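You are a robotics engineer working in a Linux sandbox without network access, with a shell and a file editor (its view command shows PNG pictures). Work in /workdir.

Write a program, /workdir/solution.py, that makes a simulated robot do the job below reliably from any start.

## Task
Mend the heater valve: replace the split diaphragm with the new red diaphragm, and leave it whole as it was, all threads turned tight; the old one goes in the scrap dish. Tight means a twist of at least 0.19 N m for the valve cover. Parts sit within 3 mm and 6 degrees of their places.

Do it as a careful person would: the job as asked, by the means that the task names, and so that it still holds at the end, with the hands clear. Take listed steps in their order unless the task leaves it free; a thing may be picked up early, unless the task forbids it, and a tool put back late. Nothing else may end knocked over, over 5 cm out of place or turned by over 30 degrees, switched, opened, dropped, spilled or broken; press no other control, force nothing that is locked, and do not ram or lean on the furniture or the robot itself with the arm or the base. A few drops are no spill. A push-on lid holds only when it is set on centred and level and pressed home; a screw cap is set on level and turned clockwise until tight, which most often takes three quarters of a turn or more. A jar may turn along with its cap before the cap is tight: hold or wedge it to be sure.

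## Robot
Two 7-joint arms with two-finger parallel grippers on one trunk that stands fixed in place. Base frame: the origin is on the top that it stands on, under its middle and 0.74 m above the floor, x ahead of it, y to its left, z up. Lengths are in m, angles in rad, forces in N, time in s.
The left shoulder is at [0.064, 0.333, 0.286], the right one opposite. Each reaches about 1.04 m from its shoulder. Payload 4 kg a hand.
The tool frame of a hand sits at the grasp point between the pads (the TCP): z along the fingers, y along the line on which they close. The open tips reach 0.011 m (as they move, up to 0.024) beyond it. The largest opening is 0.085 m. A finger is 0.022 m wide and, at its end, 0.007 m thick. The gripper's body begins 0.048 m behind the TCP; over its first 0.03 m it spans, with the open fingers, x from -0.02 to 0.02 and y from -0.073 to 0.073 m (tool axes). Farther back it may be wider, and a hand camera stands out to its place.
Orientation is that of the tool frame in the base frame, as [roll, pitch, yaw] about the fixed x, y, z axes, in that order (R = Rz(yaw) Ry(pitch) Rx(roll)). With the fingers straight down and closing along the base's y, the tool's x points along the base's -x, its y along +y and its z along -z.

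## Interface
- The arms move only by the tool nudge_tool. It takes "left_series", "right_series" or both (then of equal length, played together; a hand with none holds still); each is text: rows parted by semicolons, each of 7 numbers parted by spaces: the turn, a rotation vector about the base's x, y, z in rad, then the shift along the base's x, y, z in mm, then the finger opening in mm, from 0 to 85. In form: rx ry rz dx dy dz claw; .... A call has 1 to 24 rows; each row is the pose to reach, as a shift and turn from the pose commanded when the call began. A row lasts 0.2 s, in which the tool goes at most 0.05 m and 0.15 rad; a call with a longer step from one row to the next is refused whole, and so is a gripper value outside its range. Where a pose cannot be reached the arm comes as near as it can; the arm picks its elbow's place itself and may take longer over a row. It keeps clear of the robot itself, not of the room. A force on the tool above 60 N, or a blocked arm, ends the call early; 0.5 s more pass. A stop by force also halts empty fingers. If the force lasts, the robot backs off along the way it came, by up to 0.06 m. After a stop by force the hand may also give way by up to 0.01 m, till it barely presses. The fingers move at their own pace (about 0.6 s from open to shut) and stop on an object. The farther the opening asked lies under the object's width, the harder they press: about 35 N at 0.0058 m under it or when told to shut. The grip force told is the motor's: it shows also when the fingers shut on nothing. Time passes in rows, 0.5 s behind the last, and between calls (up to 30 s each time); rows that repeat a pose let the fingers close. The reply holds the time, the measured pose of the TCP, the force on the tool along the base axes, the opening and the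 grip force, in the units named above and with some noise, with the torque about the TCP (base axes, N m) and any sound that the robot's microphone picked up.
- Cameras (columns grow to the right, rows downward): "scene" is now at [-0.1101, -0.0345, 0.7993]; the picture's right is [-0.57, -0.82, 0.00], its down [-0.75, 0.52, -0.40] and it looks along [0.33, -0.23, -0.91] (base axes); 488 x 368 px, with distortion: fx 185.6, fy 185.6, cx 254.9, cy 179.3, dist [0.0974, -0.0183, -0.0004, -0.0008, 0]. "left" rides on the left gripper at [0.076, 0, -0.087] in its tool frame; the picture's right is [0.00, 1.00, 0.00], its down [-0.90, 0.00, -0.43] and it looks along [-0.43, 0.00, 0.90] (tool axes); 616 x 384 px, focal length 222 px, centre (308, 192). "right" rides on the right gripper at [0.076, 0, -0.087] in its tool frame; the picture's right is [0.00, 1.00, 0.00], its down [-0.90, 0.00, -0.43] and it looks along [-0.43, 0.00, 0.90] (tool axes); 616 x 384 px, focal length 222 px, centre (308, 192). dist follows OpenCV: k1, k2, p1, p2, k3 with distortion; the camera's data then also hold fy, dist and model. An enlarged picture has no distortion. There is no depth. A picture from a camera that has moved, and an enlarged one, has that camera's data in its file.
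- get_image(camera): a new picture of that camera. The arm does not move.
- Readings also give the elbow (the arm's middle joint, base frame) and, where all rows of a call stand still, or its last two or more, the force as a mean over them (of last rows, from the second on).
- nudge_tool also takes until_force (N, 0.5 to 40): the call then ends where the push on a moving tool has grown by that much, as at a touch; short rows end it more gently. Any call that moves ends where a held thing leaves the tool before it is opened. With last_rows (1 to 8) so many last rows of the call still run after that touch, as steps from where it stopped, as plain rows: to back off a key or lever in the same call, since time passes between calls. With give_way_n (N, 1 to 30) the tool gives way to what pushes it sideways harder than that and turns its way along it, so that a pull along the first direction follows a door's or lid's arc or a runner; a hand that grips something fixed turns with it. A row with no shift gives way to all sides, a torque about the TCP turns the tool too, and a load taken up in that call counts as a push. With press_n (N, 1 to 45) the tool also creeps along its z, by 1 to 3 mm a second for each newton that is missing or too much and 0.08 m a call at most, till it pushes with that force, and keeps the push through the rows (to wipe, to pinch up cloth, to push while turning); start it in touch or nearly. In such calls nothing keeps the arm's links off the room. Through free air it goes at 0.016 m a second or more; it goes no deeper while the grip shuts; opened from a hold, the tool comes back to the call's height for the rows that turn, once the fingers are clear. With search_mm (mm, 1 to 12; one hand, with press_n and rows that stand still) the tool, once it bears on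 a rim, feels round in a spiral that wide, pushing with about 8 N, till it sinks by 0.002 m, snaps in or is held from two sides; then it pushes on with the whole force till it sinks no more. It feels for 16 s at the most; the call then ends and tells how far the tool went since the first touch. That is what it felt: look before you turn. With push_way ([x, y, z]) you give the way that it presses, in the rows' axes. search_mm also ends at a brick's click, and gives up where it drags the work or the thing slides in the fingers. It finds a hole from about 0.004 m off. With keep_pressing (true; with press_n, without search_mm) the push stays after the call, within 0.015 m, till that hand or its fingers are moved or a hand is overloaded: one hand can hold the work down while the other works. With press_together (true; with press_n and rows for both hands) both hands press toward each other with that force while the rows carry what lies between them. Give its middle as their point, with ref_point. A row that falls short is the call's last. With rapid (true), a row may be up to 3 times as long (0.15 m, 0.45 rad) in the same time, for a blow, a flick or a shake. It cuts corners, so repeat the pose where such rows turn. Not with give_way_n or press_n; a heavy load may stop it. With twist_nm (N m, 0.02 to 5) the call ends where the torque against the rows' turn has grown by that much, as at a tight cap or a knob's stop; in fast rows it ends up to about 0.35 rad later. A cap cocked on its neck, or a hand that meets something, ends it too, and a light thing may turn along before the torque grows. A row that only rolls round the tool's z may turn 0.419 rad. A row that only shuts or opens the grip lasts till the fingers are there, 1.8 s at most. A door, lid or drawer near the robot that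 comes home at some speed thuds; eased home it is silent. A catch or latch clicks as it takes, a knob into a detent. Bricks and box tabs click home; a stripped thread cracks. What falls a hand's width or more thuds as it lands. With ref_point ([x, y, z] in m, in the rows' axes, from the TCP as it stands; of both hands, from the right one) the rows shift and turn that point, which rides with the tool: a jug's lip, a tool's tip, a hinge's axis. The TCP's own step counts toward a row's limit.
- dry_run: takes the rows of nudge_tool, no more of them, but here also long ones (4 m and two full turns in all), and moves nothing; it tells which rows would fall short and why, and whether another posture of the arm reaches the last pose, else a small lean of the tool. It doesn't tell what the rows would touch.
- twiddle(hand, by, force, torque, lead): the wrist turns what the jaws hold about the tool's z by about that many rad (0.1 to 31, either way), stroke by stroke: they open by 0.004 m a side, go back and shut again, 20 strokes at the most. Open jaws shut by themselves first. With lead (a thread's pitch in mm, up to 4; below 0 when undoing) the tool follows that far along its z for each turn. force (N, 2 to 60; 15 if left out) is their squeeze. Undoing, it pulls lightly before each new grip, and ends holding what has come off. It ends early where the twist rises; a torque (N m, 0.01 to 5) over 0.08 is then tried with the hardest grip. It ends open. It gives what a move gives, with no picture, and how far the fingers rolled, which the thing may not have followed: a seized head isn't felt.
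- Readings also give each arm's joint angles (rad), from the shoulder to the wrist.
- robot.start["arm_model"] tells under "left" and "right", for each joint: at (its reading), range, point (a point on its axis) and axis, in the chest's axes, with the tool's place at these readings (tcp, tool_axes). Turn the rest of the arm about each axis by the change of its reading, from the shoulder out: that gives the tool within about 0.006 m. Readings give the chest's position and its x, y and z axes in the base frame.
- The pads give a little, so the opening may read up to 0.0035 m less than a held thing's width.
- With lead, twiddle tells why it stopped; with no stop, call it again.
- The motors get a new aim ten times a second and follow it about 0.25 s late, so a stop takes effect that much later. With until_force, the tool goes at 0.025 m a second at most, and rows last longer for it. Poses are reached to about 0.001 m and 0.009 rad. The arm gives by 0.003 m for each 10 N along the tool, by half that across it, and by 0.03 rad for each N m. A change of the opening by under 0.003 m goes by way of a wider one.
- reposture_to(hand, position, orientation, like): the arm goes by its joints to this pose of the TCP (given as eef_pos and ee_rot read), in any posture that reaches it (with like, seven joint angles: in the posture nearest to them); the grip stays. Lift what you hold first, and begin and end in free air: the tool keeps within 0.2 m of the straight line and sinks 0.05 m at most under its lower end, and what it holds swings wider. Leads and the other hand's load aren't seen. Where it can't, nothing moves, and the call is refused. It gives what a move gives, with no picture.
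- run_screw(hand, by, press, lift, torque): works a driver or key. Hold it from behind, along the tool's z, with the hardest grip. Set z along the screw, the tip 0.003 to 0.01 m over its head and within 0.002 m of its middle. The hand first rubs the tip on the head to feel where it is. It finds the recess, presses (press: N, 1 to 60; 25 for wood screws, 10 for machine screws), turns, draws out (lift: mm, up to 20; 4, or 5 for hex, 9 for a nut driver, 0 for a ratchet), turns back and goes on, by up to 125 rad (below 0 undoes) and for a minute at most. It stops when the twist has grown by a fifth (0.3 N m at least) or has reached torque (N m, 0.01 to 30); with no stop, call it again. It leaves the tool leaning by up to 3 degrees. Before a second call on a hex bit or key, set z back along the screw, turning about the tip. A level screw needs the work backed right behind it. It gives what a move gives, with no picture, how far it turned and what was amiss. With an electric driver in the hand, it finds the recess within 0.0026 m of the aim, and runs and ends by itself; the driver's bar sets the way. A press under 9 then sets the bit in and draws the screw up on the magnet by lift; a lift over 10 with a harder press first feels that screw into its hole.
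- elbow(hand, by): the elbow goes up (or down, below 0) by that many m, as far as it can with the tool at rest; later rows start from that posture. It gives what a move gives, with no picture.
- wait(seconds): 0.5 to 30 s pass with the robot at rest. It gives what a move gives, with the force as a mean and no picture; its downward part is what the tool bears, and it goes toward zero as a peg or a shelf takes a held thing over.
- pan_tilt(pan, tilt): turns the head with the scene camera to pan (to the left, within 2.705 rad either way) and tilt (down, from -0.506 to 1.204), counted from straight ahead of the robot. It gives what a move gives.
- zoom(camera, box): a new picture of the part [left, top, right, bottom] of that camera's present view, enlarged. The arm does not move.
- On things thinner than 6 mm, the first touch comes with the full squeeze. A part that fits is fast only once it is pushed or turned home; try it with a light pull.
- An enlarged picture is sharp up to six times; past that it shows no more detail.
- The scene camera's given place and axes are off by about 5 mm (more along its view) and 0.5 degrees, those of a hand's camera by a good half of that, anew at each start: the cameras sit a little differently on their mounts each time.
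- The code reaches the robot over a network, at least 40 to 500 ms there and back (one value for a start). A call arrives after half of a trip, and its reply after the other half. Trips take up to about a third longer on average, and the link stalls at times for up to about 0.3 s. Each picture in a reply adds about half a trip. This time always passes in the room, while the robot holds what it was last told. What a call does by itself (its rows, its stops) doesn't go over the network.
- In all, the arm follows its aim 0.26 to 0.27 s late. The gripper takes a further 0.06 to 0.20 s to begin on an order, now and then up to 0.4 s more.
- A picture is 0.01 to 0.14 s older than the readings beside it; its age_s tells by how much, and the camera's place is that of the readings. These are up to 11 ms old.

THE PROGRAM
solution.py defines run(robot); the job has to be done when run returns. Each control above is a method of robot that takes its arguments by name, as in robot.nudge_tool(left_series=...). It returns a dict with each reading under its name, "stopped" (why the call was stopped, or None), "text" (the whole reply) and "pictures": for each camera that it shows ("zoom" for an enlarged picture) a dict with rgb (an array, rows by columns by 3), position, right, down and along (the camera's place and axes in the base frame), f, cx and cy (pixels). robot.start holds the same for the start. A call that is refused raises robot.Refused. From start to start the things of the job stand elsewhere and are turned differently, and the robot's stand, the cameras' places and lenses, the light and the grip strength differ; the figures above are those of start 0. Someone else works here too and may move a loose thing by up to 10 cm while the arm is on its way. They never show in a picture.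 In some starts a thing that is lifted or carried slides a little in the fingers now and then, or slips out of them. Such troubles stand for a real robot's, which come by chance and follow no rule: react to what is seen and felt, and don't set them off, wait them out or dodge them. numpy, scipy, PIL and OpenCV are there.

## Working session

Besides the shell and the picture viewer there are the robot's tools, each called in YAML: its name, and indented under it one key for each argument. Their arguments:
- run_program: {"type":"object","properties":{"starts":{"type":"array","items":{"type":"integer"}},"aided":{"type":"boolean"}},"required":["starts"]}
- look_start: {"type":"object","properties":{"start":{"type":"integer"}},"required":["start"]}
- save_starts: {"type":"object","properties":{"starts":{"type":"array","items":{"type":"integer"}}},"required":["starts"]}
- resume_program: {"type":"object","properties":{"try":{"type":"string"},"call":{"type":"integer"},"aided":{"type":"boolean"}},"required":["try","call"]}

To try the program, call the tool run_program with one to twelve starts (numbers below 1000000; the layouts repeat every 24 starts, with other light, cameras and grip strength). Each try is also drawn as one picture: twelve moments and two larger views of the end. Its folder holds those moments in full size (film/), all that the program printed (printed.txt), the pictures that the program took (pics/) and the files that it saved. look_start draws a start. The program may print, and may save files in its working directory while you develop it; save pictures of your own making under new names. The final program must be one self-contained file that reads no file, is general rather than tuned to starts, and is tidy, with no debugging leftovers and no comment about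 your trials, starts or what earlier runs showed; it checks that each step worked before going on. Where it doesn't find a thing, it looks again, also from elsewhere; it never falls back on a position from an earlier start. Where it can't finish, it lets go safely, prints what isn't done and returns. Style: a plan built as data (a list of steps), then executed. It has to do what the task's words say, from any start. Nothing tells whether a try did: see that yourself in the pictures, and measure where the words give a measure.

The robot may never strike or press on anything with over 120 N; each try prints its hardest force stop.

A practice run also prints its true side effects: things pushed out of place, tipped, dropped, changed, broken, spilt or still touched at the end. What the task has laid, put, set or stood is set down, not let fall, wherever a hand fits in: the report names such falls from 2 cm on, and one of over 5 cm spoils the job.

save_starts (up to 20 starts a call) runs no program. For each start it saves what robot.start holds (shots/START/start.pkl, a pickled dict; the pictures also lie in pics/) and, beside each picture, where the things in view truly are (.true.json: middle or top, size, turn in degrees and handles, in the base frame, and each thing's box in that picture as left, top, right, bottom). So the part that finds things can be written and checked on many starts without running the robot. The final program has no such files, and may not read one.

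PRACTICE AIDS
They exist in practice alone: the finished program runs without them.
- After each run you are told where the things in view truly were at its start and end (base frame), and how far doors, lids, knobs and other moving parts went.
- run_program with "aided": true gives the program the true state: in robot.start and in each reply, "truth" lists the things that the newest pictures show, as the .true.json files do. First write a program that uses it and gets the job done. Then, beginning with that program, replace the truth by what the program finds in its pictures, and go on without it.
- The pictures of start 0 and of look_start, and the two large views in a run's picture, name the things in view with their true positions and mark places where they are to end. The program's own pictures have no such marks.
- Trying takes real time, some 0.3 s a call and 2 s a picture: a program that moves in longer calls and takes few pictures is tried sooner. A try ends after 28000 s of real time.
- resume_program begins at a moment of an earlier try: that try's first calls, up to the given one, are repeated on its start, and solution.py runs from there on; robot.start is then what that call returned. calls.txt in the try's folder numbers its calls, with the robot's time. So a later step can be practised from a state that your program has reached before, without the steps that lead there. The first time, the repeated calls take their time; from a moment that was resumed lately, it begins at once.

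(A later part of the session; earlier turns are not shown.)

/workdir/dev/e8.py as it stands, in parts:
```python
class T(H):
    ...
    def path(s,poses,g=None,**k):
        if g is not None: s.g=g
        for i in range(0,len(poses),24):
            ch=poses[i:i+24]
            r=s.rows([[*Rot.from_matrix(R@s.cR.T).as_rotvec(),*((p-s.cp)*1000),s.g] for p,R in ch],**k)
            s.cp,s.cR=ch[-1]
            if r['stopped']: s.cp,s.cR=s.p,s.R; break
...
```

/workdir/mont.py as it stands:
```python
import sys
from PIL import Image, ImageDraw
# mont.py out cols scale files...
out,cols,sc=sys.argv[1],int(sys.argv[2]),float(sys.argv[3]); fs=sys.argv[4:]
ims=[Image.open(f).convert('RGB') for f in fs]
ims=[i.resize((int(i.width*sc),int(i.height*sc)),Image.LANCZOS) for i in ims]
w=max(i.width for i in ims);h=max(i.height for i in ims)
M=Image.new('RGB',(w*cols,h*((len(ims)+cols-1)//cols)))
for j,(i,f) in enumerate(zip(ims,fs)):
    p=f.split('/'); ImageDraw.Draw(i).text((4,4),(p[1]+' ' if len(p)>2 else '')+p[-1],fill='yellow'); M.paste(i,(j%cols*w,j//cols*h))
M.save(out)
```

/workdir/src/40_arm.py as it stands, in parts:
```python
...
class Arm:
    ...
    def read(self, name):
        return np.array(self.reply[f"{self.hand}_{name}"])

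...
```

View /tmp/m.png

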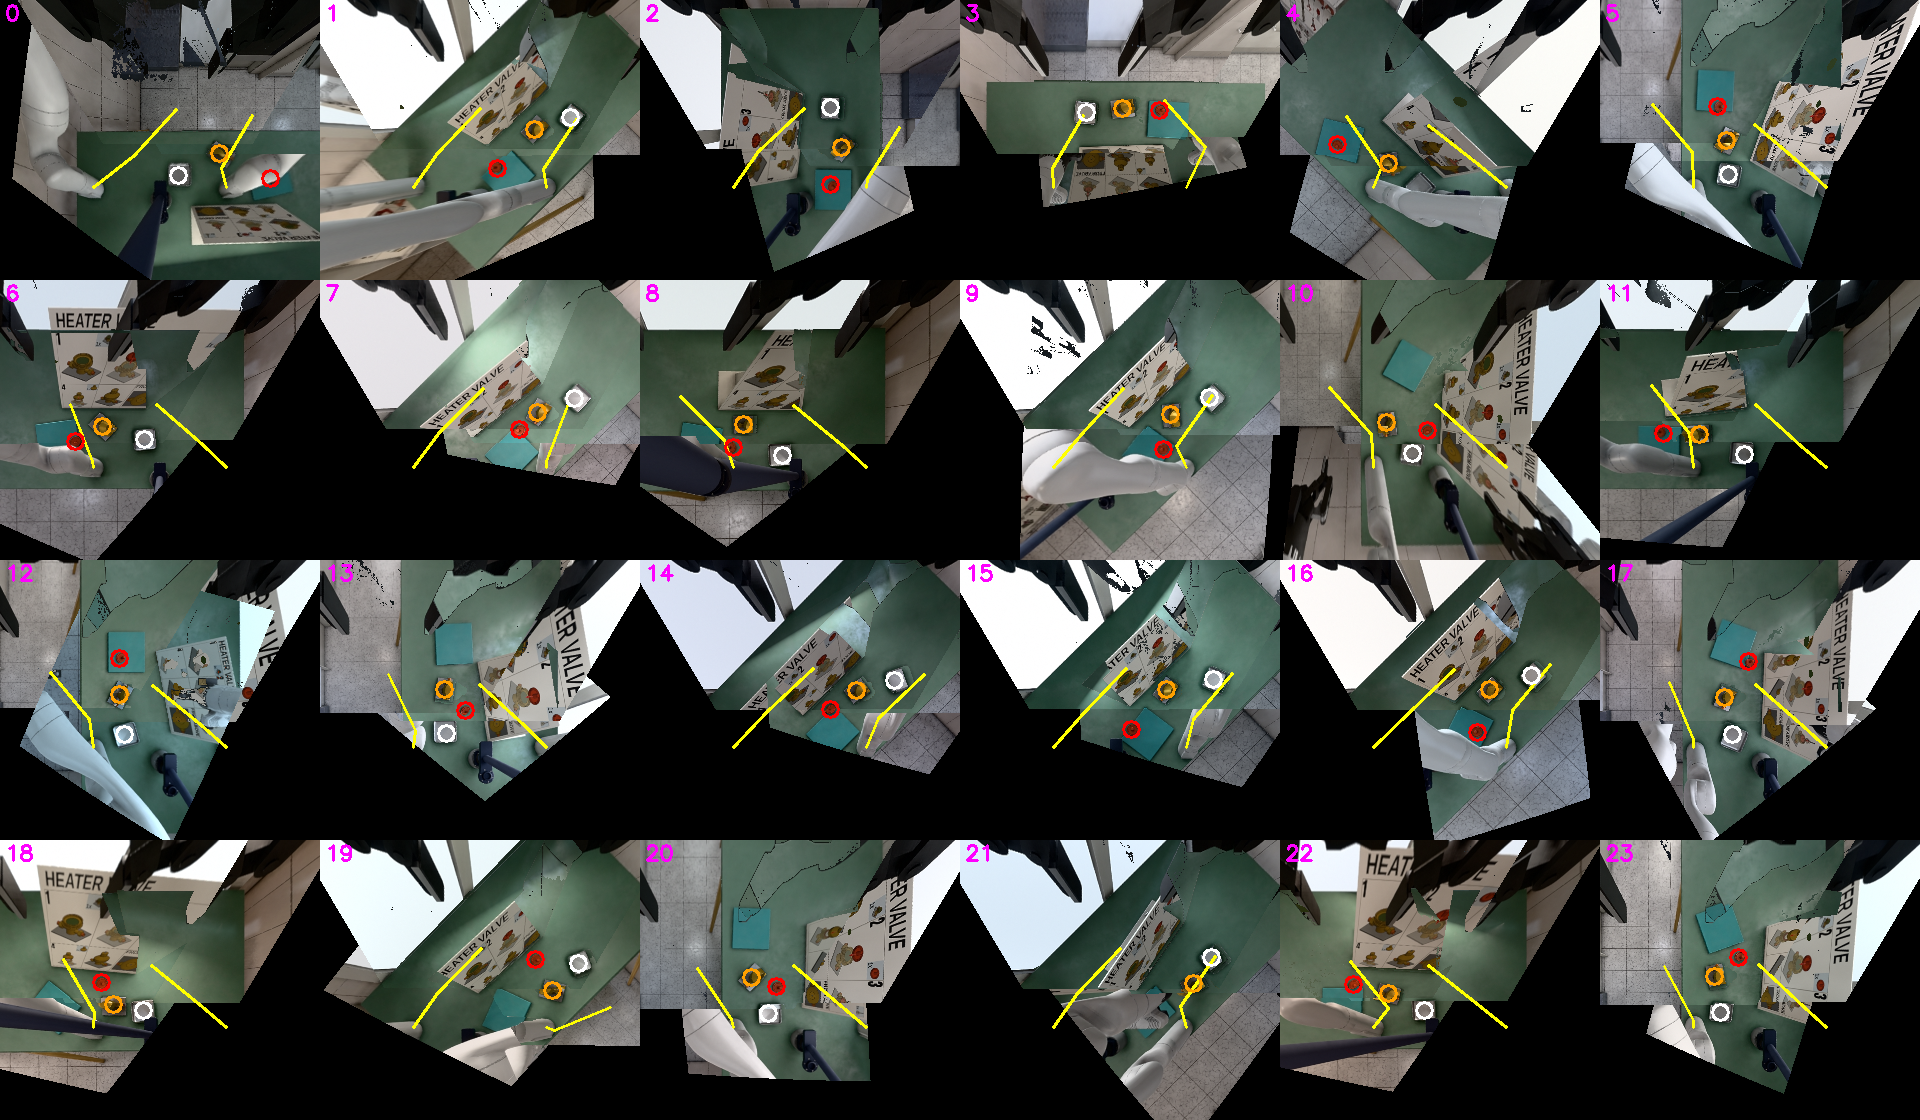

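```bash
cd /workdir; ls runs/010_start12/pics/*.png | xargs -n1 basename | tr '\n' ' '; echo; ls runs/009_start12/pics/*.png | xargs -n1 basename | tr '\n' ' '; echo; ls runs/013_start24/pics/*.png | xargs -n1 basename | tr '\n' ' '; python mont.py /tmp/m.png 4 0.75 $(ls runs/010_start12/pics/*zoom.png | head -20)
```

```text
077_zoom.png 084_left.png 085_zoom.png 090_zoom.png 094_zoom.png 098_zoom.png 104_left.png 105_zoom.png 110_zoom.png 114_zoom.png 118_zoom.png 121_zoom.png 128_left.png 129_zoom.png 133_zoom.png 137_zoom.png 141_zoom.png 147_left.png 148_zoom.png 153_zoom.png 157_zoom.png 
048_left.png 053_left.png 054_zoom.png 057_left.png 062_left.png 065_left.png 066_zoom.png 069_zoom.png 
000_left.png 000_right.png 000_scene.png 006_right.png 010_left.png 013_right.png 017_right.png 019_right.png 022_zoom.png 024_zoom.png 027_zoom.png 
```

View /tmp/m.png

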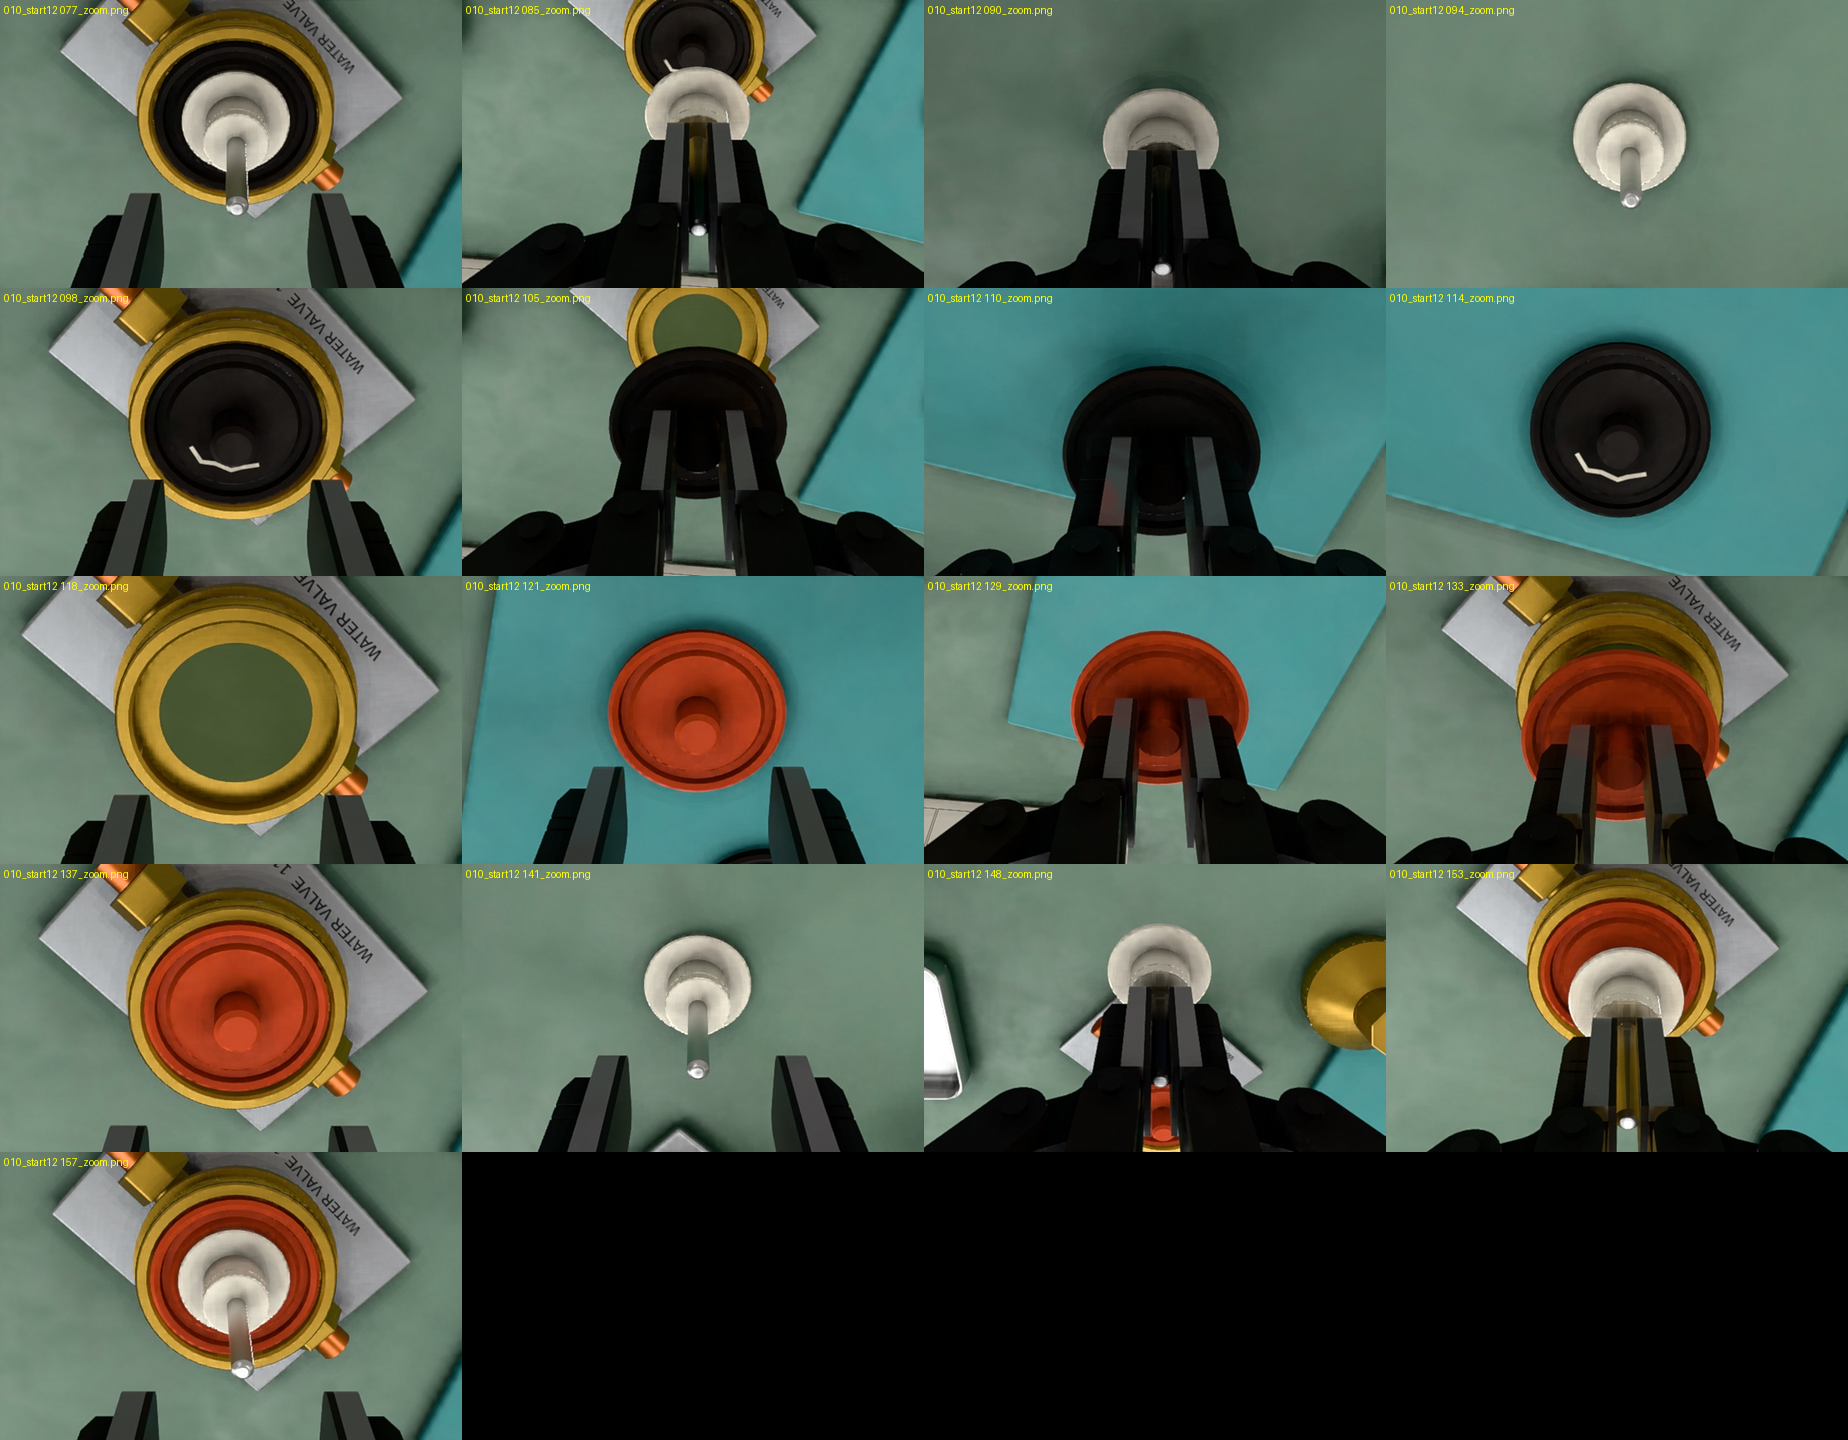

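```bash
cd /workdir; python mont.py /tmp/m.png 4 0.75 $(for s in 24 25 27 28 30 31; do ls runs/013_start$s/pics/*zoom.png | head -2; done) runs/009_start12/pics/054_zoom.png runs/009_start12/pics/066_zoom.png runs/009_start12/pics/069_zoom.png runs/009_start12/pics/062_left.png
```

```text
(no output)
```

View /tmp/m.png

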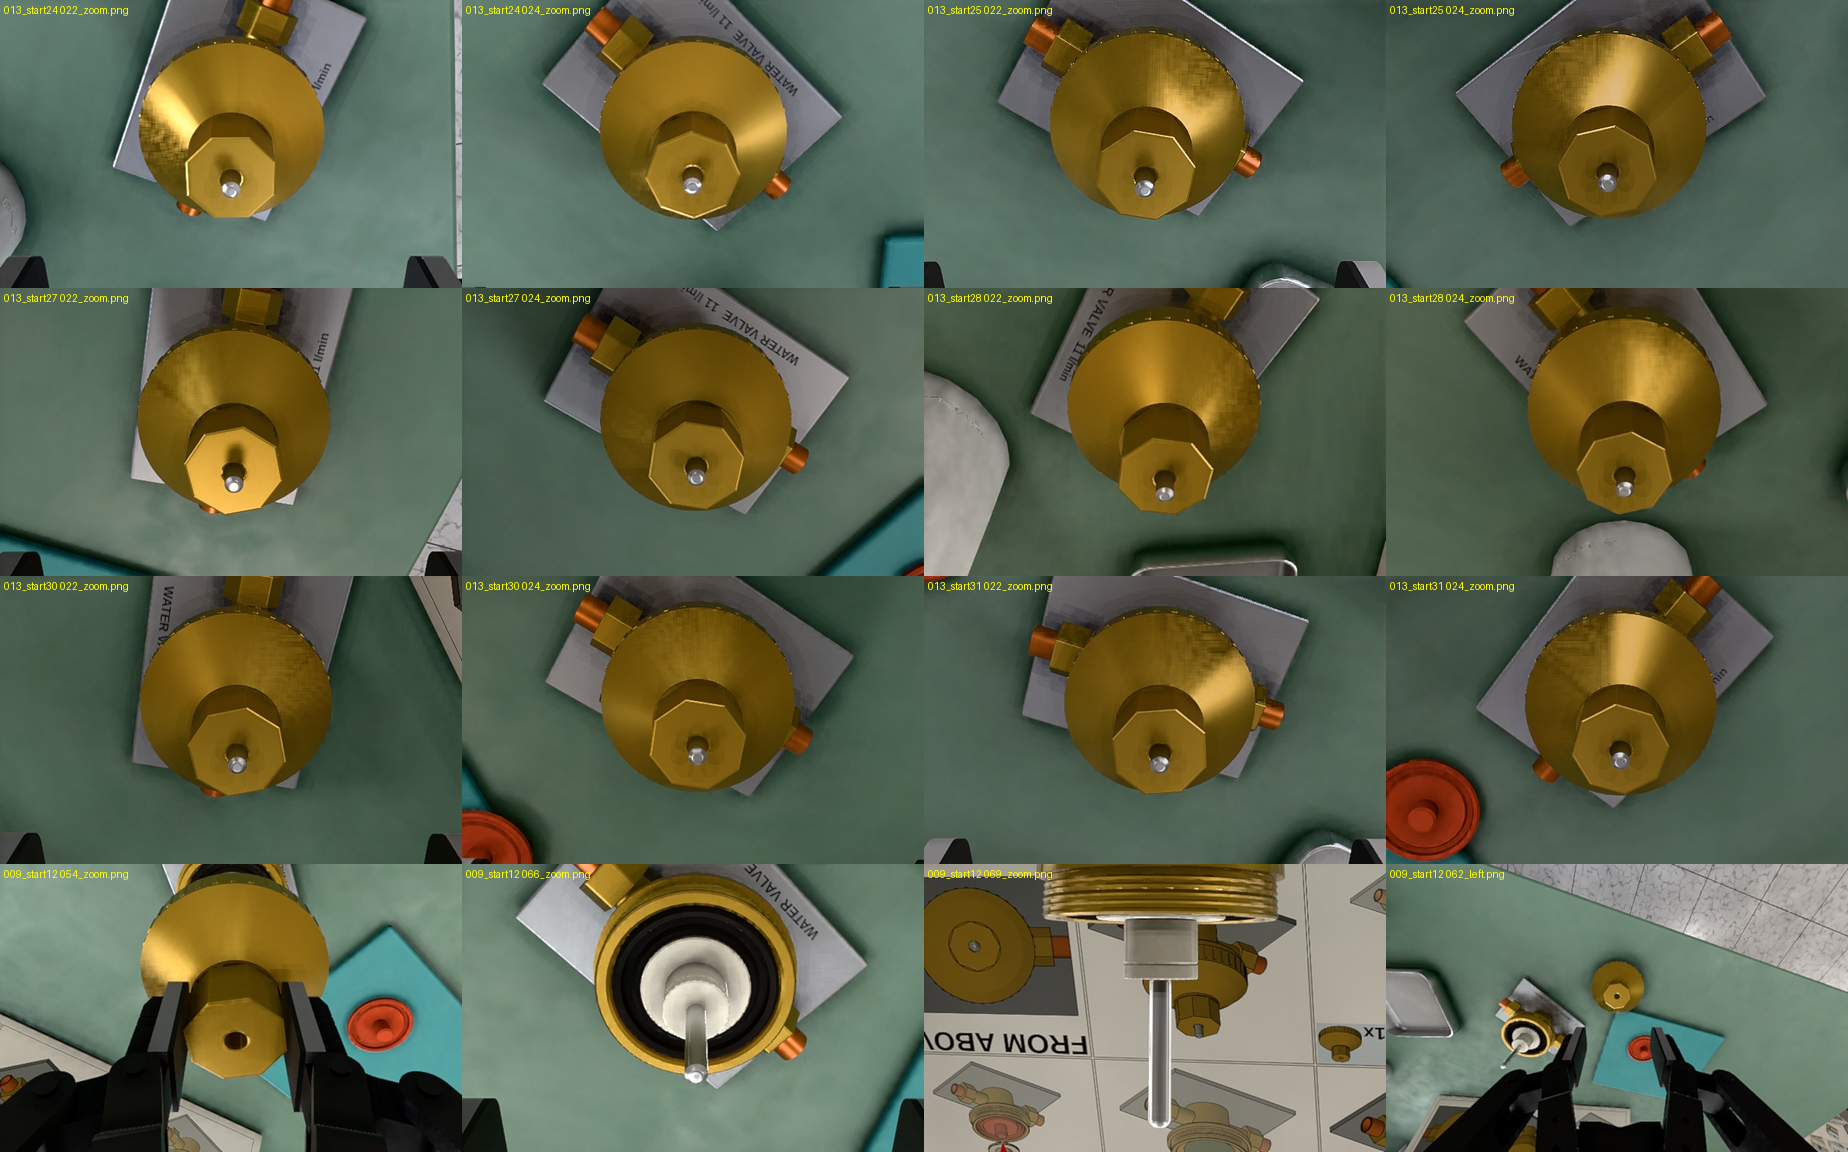

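```bash
cd /workdir; cat runs/013_start24/pics/022_zoom.json; echo; tail -1 runs/013_start24/printed.txt | cut -c1-1800; ls runs/013_start24/pics | head -12; python - <<'E'
import json
print(json.load(open('/workdir/shots/5/pics/000_right.true.json')))
E
```

```text
{"position": [0.2443, -0.2219, 0.2572], "right": [0.9828, -0.1851, 0.0009], "down": [-0.1679, -0.889, 0.4261], "along": [-0.0781, -0.419, -0.9046], "f": 704.3, "cx": 308.0, "cy": 231.7, "age_s": 0.05}
TRUTH {"heater valve": {"name": "heater valve", "centre": [0.231, -0.298, 0.028], "size": [0.12, 0.09, 0.056], "yaw": 57.0, "tilt": 0, "foot_top_z": [0.0, 0.056]}, "red diaphragm": {"name": "red diaphragm", "centre": [0.108, -0.552, 0.017], "size": [0.057, 0.057, 0.018], "yaw": 81.0, "tilt": 0, "foot_top_z": [0.008, 0.026]}, "push pin": {"name": "push pin", "centre": [0.231, -0.298, 0.081], "size": [0.036, 0.036, 0.056], "yaw": 57.0, "tilt": 0, "foot_top_z": [0.053, 0.109]}, "valve cover": {"name": "valve cover", "centre": [0.231, -0.298, 0.072], "size": [0.075, 0.075, 0.054], "yaw": 57.0, "tilt": 0, "foot_top_z": [0.045, 0.099]}, "scrap": {"name": "scrap", "top": [0.125, -0.09, 0.004], "size": [0.104, 0.104], "yaw": 90.0}, "repair mat": {"name": "repair mat", "centre": [0.11, -0.534, 0.004], "size": [0.2, 0.18, 0.008], "yaw": 103.0, "tilt": 0, "foot_top_z": [0.0, 0.008]}, "scrap dish": {"name": "scrap dish", "centre": [0.125, -0.09, 0.01], "size": [0.11, 0.11, 0.02], "yaw": 90.0, "tilt": 0, "foot_top_z": [0.0, 0.02]}, "heater valve leaflet": {"name": "heater valve leaflet", "centre": [-0.117, -0.359, 0.133], "size": [0.42, 0.193, 0.265], "yaw": 91.0, "tilt": 0, "foot_top_z": [0.0, 0.265]}}
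000_left.json
000_left.png
000_right.json
000_right.png
000_scene.json
000_scene.png
006_right.json
006_right.png
010_left.json
010_left.png
013_right.json
013_right.png
{'time_s': 0.0, 'things': [{'name': 'heater valve', 'centre': [0.298, 0.168, 0.028], 'size': [0.12, 0.09, 0.056], 'yaw': 154.0, 'tilt': 0, 'foot_top_z': [0.0, 0.056], 'box': [354, 26, 450, 135]}, {'name': 'red diaphragm', 'centre': [0.467, 0.214, 0.017], 'size': [0.057, 0.057, 0.018], 'yaw': -131.0, 'tilt': 0, 'foot_top_z': [0.008, 0.026], 'box': [393, 174, 426, 203]}, {'name': 'push pin', 'centre': [0.298, 0.168, 0.081], 'size': [0.036, 0.036, 0.056], 'yaw': 154.0, 'tilt': 0, 'foot_top_z': [0.053, 0.109], 'box': [428, 82, 439, 89]}, {'name': 'valve cover', 'centre': [0.298, 0.168, 0.072], 'size': [0.075, 0.075, 0.054], 'yaw': 154.0, 'tilt': 0, 'foot_top_z': [0.045, 0.099], 'box': [383, 51, 447, 117]}, {'name': 'scrap', 'top': [0.13, 0.159, 0.004], 'size': [0.104, 0.104], 'yaw': 170.0}, {'name': 'heater valve leaflet', 'centre': [0.364, -0.104, 0.133], 'size': [0.42, 0.193, 0.265], 'yaw': 161.0, 'tilt': 0, 'foot_top_z': [0.0, 0.265], 'box': [0, 0, 329, 355]}, {'name': 'repair mat', 'centre': [0.548, 0.234, 0.004], 'size': [0.2, 0.18, 0.008], 'yaw': 177.0, 'tilt': 0, 'foot_top_z': [0.0, 0.008], 'box': [358, 176, 473, 265]}, {'name': 'scrap dish', 'centre': [0.13, 0.159, 0.01], 'size': [0.11, 0.11, 0.02], 'yaw': 170.0, 'tilt': 0, 'foot_top_z': [0.0, 0.02]}]}
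```

```bash
cd /workdir; cat > dev/data.py <<'E'
import json,glob,os,pickle,numpy as np
from PIL import Image
np.set_printoptions(precision=4,suppress=True,linewidth=200)
def pic(path):
    d=json.load(open(path[:-4]+'.json')); d['rgb']=np.array(Image.open(path).convert('RGB')); return d
LAY={}
def layout(s):
    s%=24
    if s not in LAY:
        T={}
        for c in('scene','left','right'):
            for t in json.load(open(f'/workdir/shots/{s}/pics/000_{c}.true.json'))['things']: T[t['name']]=t
        for f in glob.glob(f'/workdir/runs/013_start{s+24}/printed.txt'):
            l=open(f).read().strip().split('\n')[-1]
            if l.startswith('TRUTH'):
                for k,v in json.loads(l[6:]).items(): T.setdefault(k,v)
        LAY[s]=T
    return LAY[s]
def start(s): return pickle.load(open(f'/workdir/shots/{s}/start.pkl','rb'))
def proj(v,P):
    d=np.asarray(P)-v['position']; z=d@v['along']
    return np.stack([v['cx']+v['f']*(d@v['right'])/z, v['cy']+v['f']*(d@v['down'])/z],-1), z
def sheet(ims,cols,out='/tmp/m.png',scale=1.0):
    import cv2
    ims=[cv2.resize(i,None,fx=scale,fy=scale,interpolation=cv2.INTER_AREA) if scale!=1 else i for i in ims]
    h=max(i.shape[0] for i in ims); w=max(i.shape[1] for i in ims)
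    M=np.zeros((h*((len(ims)+cols-1)//cols),w*cols,3),np.uint8)
    for j,i in enumerate(ims):
        if i.ndim==2: i=np.dstack([i]*3)
        M[j//cols*h:j//cols*h+i.shape[0],j%cols*w:j%cols*w+i.shape[1]]=i
    Image.fromarray(M).save(out)
E
cat > dev/face.py <<'E'
import sys; sys.path.insert(0,'dev')
from data import *
import cv2
ims=[]
for s,c in((5,'right'),(2,'left'),(10,'right'),(12,'right'),(17,'right'),(20,'right')):
    v=start(s)['pictures'][c]; L=layout(s)['heater valve leaflet']; y=np.radians(L['yaw'])
    ex=np.array([np.cos(y),np.sin(y),0]); ey=np.array([-np.sin(y),np.cos(y),0]); o=np.array(L['centre'])*[1,1,0]-ey*0.0965
    U,S=np.meshgrid(np.arange(-0.26,0.26,0.001),np.arange(0.34,-0.04,-0.001))
    P=o+U[...,None]*ex+S[...,None]*(np.sin(.47)*ey+np.cos(.47)*np.array([0,0,1]))
    p,z=proj(v,P); im=cv2.remap(v['rgb'],p[...,0].astype('f4'),p[...,1].astype('f4'),cv2.INTER_LINEAR)
    cv2.rectangle(im,(50,340-297),(470,340),(255,0,255),1)
    ims.append(im)
sheet(ims,3)
E
python dev/face.py
```

```text
(no output)
```

View /tmp/m.png

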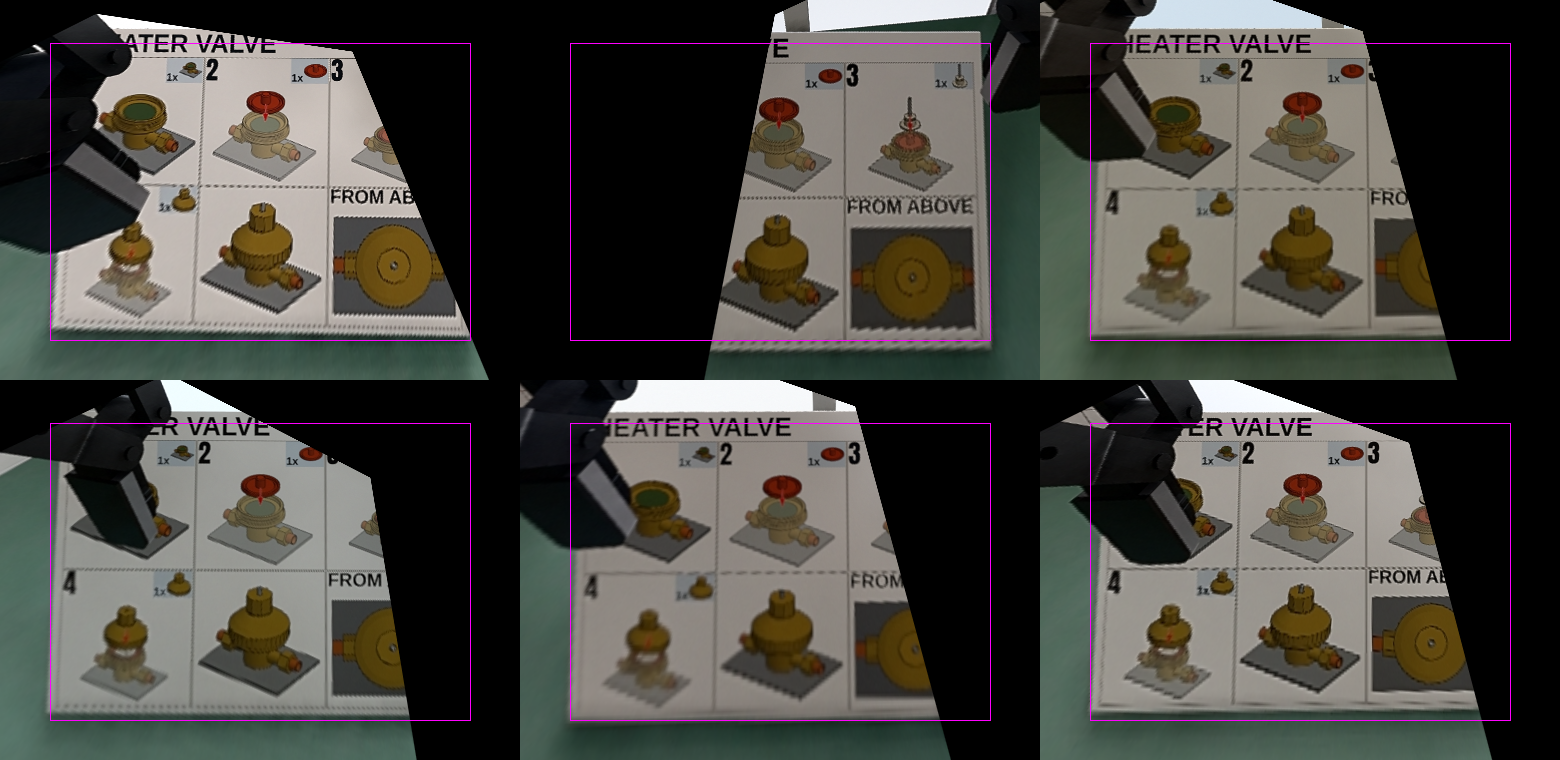

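```bash
cd /workdir; sed -i 's/\.47/.5236/g' dev/face.py; sed -i "s/for s,c in((5,'right'),(2,'left'),(10,'right'),(12,'right'),(17,'right'),(20,'right')):/for s,c in((5,'right'),(2,'left'),(10,'right')):/" dev/face.py; python dev/face.py; cat > dev/cols.py <<'E'
import sys; sys.path.insert(0,'dev')
from data import *
import cv2
rows={}
def add(k,v,P):
    p,z=proj(v,np.array(P)); p=np.round(p).astype(int); ok=(z>0)&(p[:,0]>=0)&(p[:,0]<616)&(p[:,1]>=0)&(p[:,1]<225)
    if ok.sum()<len(P)*0.9: return
    c=cv2.blur(v['rgb'],(3,3))[p[ok,1],p[ok,0]].astype(float)+4
    rows.setdefault(k,[]).append([np.median(np.log(c[:,0]/c[:,1])),np.median(np.log(c[:,2]/c[:,1])),np.median(c[:,1])])
a=np.linspace(0,6.28,24); ring=np.c_[np.cos(a),np.sin(a),0*a]
vs=[(s,start(s)['pictures'][c]) for s in range(24) for c in('left','right')]
vs+=[(s,pic(f)) for s in range(24,36) for f in sorted(glob.glob(f'runs/013_start{s}/pics/*t.png')) if '000_' not in f]
for s,v in vs:
    T=layout(s); V=np.array(T['heater valve']['centre'])*[1,1,0]
    add('table',v,V+0.095*ring); add('brass',v,V+[0,0,0.066]+0.025*ring)
    if 'red diaphragm' in T: add('red',v,np.array(T['red diaphragm']['centre'])-[0,0,.005]+0.018*ring)
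    if 'repair mat' in T: add('mat',v,np.array(T['repair mat']['centre'])+0.07*ring)
    if 'scrap dish' in T: add('dish',v,np.array(T['scrap dish']['centre'])*[1,1,0.4]+0.025*ring)
    if 'heater valve leaflet' in T:
        L=T['heater valve leaflet']; y=np.radians(L['yaw']); ex=np.array([np.cos(y),np.sin(y),0]); ey=np.array([-np.sin(y),np.cos(y),0]); o=np.array(L['centre'])*[1,1,0]-ey*0.0965
        add('paper',v,o+np.linspace(-.15,.05,24)[:,None]*ex+0.16*(0.5*ey+[0,0,.866]))
for k,r in rows.items():
    r=np.array(r); print(k,len(r)); print(np.percentile(r,[0,5,50,95,100],axis=0).T.round(2))
E
python dev/cols.py
```

```text
table 59
[[ -0.38  -0.32  -0.24  -0.18  -0.14]
 [ -0.3   -0.26  -0.16  -0.11  -0.09]
 [ 75.    79.85 100.5  121.2  155.5 ]]
brass 68
[[  0.2    0.21   0.26   0.31   0.32]
 [ -2.04  -1.88  -1.49  -1.12  -1.04]
 [ 65.5   73.    89.5  114.15 133.5 ]]
dish 32
[[ -0.07  -0.05   0.     0.04   0.05]
 [ -0.04  -0.04   0.01   0.05   0.05]
 [105.5  117.5  149.5  204.25 208.5 ]]
paper 30
[[ -0.01   0.     0.05   0.1    0.1 ]
 [ -0.13  -0.12  -0.09  -0.03  -0.02]
 [ 79.    86.22 117.75 145.67 182.  ]]
red 48
[[ 0.54  0.98  1.1   1.15  1.17]
 [-1.29 -1.25 -0.96 -0.47 -0.32]
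 [35.   37.7  48.   57.65 82.  ]]
mat 16
[[ -0.87  -0.86  -0.72  -0.6   -0.59]
 [ -0.05  -0.05   0.     0.06   0.07]
 [104.   104.38 116.5  134.25 151.5 ]]
```

View /tmp/m.png

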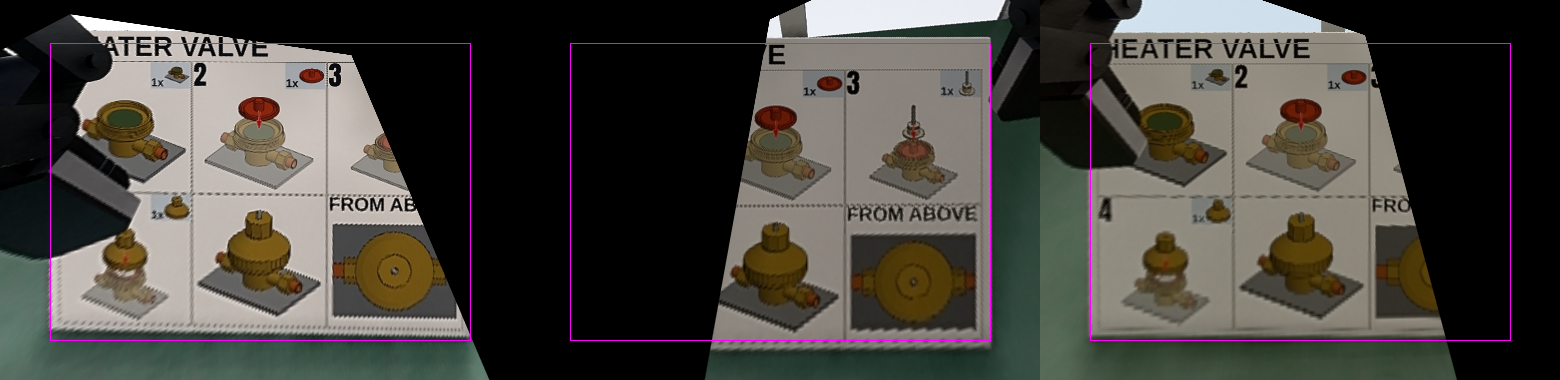

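```bash
cd /workdir; python - <<'E'
import pickle
st=pickle.load(open('shots/5/start.pkl','rb'))
print(st['arm_model']['left']['range'], {k:v for k,v in st['pictures']['left'].items() if k!='rgb'})
for s in range(8): 
    v=pickle.load(open(f'shots/{s}/start.pkl','rb'))['pictures']['left']; print(v['f'],v['cx'],v['cy'],v['rgb'].shape,end=' | ')
E
cat dev/e7.py | head -60; cat runs/010_start12/printed.txt | cut -c1-170 | head -30
```

```text
[[-3.05433, 3.05433], [-2.19911, 2.19911], [-3.05433, 3.05433], [0.03491, 2.53073], [-3.05433, 3.05433], [-2.04204, 2.04204], [-3.05433, 3.05433]] {'position': array([0.3996, 0.5366, 0.4089]), 'right': array([ 4.e-04,  1.e+00, -6.e-04]), 'down': array([ 9.024e-01, -2.000e-04,  4.308e-01]), 'along': array([ 4.308e-01, -8.000e-04, -9.024e-01]), 'f': 221.9, 'cx': 308.0, 'cy': 192.0, 'age_s': 0.022}
221.9 308.0 192.0 (384, 616, 3) | 221.9 308.0 192.0 (384, 616, 3) | 221.9 308.0 192.0 (384, 616, 3) | 221.9 308.0 192.0 (384, 616, 3) | 221.9 308.0 192.0 (384, 616, 3) | 221.9 308.0 192.0 (384, 616, 3) | 221.9 308.0 192.0 (384, 616, 3) | 221.9 308.0 192.0 (384, 616, 3) | def run(robot):
    h=H(robot,'left'); V=np.array([0.326,0.2026,0]); h.g=0
    h.take(robot.wait(seconds=0.5)); h.say()
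    def tr(): 
        h.zoom(h.p,0.06); print('   ',{k:(t.get('centre'),t.get('yaw'),t.get('tilt')) for k,t in h.truth.items() if k in('valve cover','heater valve','push pin')})
    yaw=2.349+0.5
    def ex(p,R,**k):
        h.go(p,R,hold=1,**k); h.go(p,R,hold=1)
    ex(V+[0,0,0.168],down(yaw))
    h.go(V+[0,0,0.125],down(yaw),step=0.003,until_force=3,hold=1); h.say('in')
    ex(V+[0,0,0.120],down(yaw)); h.say()
    h.go(V+[0,0,0.10],down(yaw),step=0.002,until_force=3,hold=1); h.say('down'); tr()
    h.rows([[0,0,0,0,0,-1,0]]*3); h.say('press')
    tot=0
    for s in range(8):
        for i in range(3):
            h.rows([[0,0,-0.131*k,0,0,-0.0417*k,0] for k in (1,2,3,4,5,6,6,6)],twist_nm=0.15); h.say(f'turn{s}.{i}')
            if h.last['stopped']: break
        tr()
        if h.last['stopped']: break
        h.grip(42); z=h.p[2]; ex(V+[0,0,z],down(yaw)); h.grip(0); h.say('regrip')
    for i in range(12):
        h.rows([[0,0,-0.02*k,0,0,0,0] for k in (1,2,2,2,2,2,2,2)]); h.say(f'tight{i}'); tr()
 t 180.3 p [0.3251, 0.2024, 0.1421] rot [3.141, 0.008, 1.864] F [-0.9, -0.8, -0.4] M [-0.01, 0.05, 0.03] w 0.0852 0.0 stop None q [0.937, 0.246, 0.6, 2.25, -0.227, 0.696,
grip pin t 188.7 p [0.3259, 0.2032, 0.0993] rot [-3.14, -0.003, 1.871] F [0.2, -0.1, -0.6] M [0.01, -0.03, 0.03] w 0.0059 19.7 stop None q [0.86, 0.365, 0.531, 2.3, -0.34
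lift t 191.0 p [0.3247, 0.203, 0.1238] rot [-3.14, -0.003, 1.873] F [0.2, -0.7, 0.6] M [0.04, 0.0, -0.01] w 0.0059 19.6 stop None q [0.916, 0.298, 0.581, 2.271, -0.269, 0
place pin t 205.7 p [0.2835, 0.3292, 0.0482] rot [-3.13, -0.002, 1.874] F [-1.2, 0.1, -0.4] M [-0.01, 0.03, -0.03] w 0.0059 19.1 stop None q [-0.559, 0.565, -0.745, 2.527
open t 207.2 p [0.2835, 0.3293, 0.0482] rot [-3.13, -0.002, 1.876] F [-0.4, -0.1, 0.3] M [0.0, 0.0, 0.01] w 0.0348 0.1 stop None q [-0.56, 0.564, -0.745, 2.527, 1.112, 0.
{'heater valve': ([0.325, 0.203, 0.028], 0), 'red diaphragm': ([0.509, 0.202, 0.017], 0), 'push pin': ([0.283, 0.329, 0.028], 0), 'valve cover': ([0.43, 0.3, 0.031], 6), 
grip old t 217.8 p [0.3255, 0.2036, 0.0819] rot [-3.141, 0.005, 1.878] F [0.7, 0.6, -0.2] M [-0.02, -0.02, 0.02] w 0.0139 20.8 stop None q [-0.065, 0.48, -0.653, 2.297, 0
lift t 220.3 p [0.326, 0.2022, 0.1075] rot [-3.141, 0.005, 1.878] F [0.3, 0.6, -0.4] M [0.02, -0.02, 0.0] w 0.0139 20.9 stop None q [-0.051, 0.391, -0.62, 2.264, 0.405, 0
place old t 232.2 p [0.5586, 0.1303, 0.0396] rot [3.14, 0.0, 1.87] F [-0.2, -0.3, 1.2] M [-0.01, 0.02, 0.02] w 0.0139 20.9 stop stopped in row 14 (left hand): the force o
open t 234.0 p [0.5586, 0.1303, 0.0395] rot [3.14, 0.0, 1.87] F [0.8, -0.5, -0.1] M [-0.02, -0.01, 0.0] w 0.0348 0.1 stop None q [0.099, 0.904, -0.497, 1.496, 0.511, 0.87
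{'heater valve': ([0.325, 0.203, 0.028], 0), 'red diaphragm': ([0.509, 0.202, 0.017], 0), 'push pin': ([0.283, 0.329, 0.028], 0), 'valve cover': ([0.43, 0.3, 0.031], 6), 
grip red t 249.2 p [0.5096, 0.202, 0.0402] rot [-3.14, 0.007, 1.878] F [0.2, -0.5, 0.1] M [0.02, -0.03, -0.03] w 0.0142 20.9 stop None q [-0.044, 0.792, -0.489, 1.763, 0.
lift t 251.4 p [0.5087, 0.2021, 0.0646] rot [-3.14, 0.007, 1.878] F [0.8, -0.2, 0.2] M [-0.01, -0.01, 0.03] w 0.0142 21.0 stop None q [-0.058, 0.747, -0.511, 1.752, 0.489
place red t 262.8 p [0.325, 0.2034, 0.0859] rot [-3.141, 0.0, 1.871] F [-0.5, 0.1, 0.2] M [-0.01, -0.01, 0.0] w 0.0142 20.9 stop stopped in row 11 (left hand): the force 
open t 264.2 p [0.3251, 0.2034, 0.0859] rot [-3.141, 0.0, 1.871] F [0.8, -0.1, -0.4] M [-0.01, -0.03, -0.01] w 0.0348 0.1 stop None q [0.073, 0.424, -0.471, 2.293, 0.403,
{'heater valve': ([0.325, 0.203, 0.028], 0), 'red diaphragm': ([0.325, 0.203, 0.061], 5), 'push pin': ([0.283, 0.329, 0.028], 0), 'valve cover': ([0.43, 0.3, 0.031], 6), 
grip pin t 275.3 p [0.2842, 0.3279, 0.049] rot [-3.138, -0.002, 1.869] F [0.3, -0.1, -0.3] M [-0.01, -0.01, 0.0] w 0.0058 19.7 stop None q [-0.548, 0.559, -0.744, 2.531, 
lift t 277.6 p [0.2825, 0.3296, 0.0707] rot [-3.138, -0.002, 1.869] F [-0.3, -0.7, -0.3] M [-0.02, 0.0, 0.02] w 0.0058 19.8 stop None q [-0.593, 0.459, -0.766, 2.512, 0.8
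place pin t 287.3 p [0.3264, 0.2017, 0.1168] rot [3.137, 0.0, 1.869] F [-0.5, 0.1, -0.8] M [0.0, 0.01, -0.01] w 0.0058 19.3 stop stopped in row 4 (left hand): the force o
open t 288.9 p [0.3265, 0.2017, 0.1169] rot [3.137, 0.0, 1.869] F [-0.6, -0.8, 0.4] M [-0.02, -0.01, -0.01] w 0.0348 0.0 stop None q [-0.108, 0.384, -0.703, 2.248, 0.429,
{'heater valve': ([0.325, 0.203, 0.028], 0), 'red diaphragm': ([0.325, 0.203, 0.061], 4), 'push pin': ([0.326, 0.202, 0.083], 4), 'valve cover': ([0.43, 0.3, 0.031], 6), 
```

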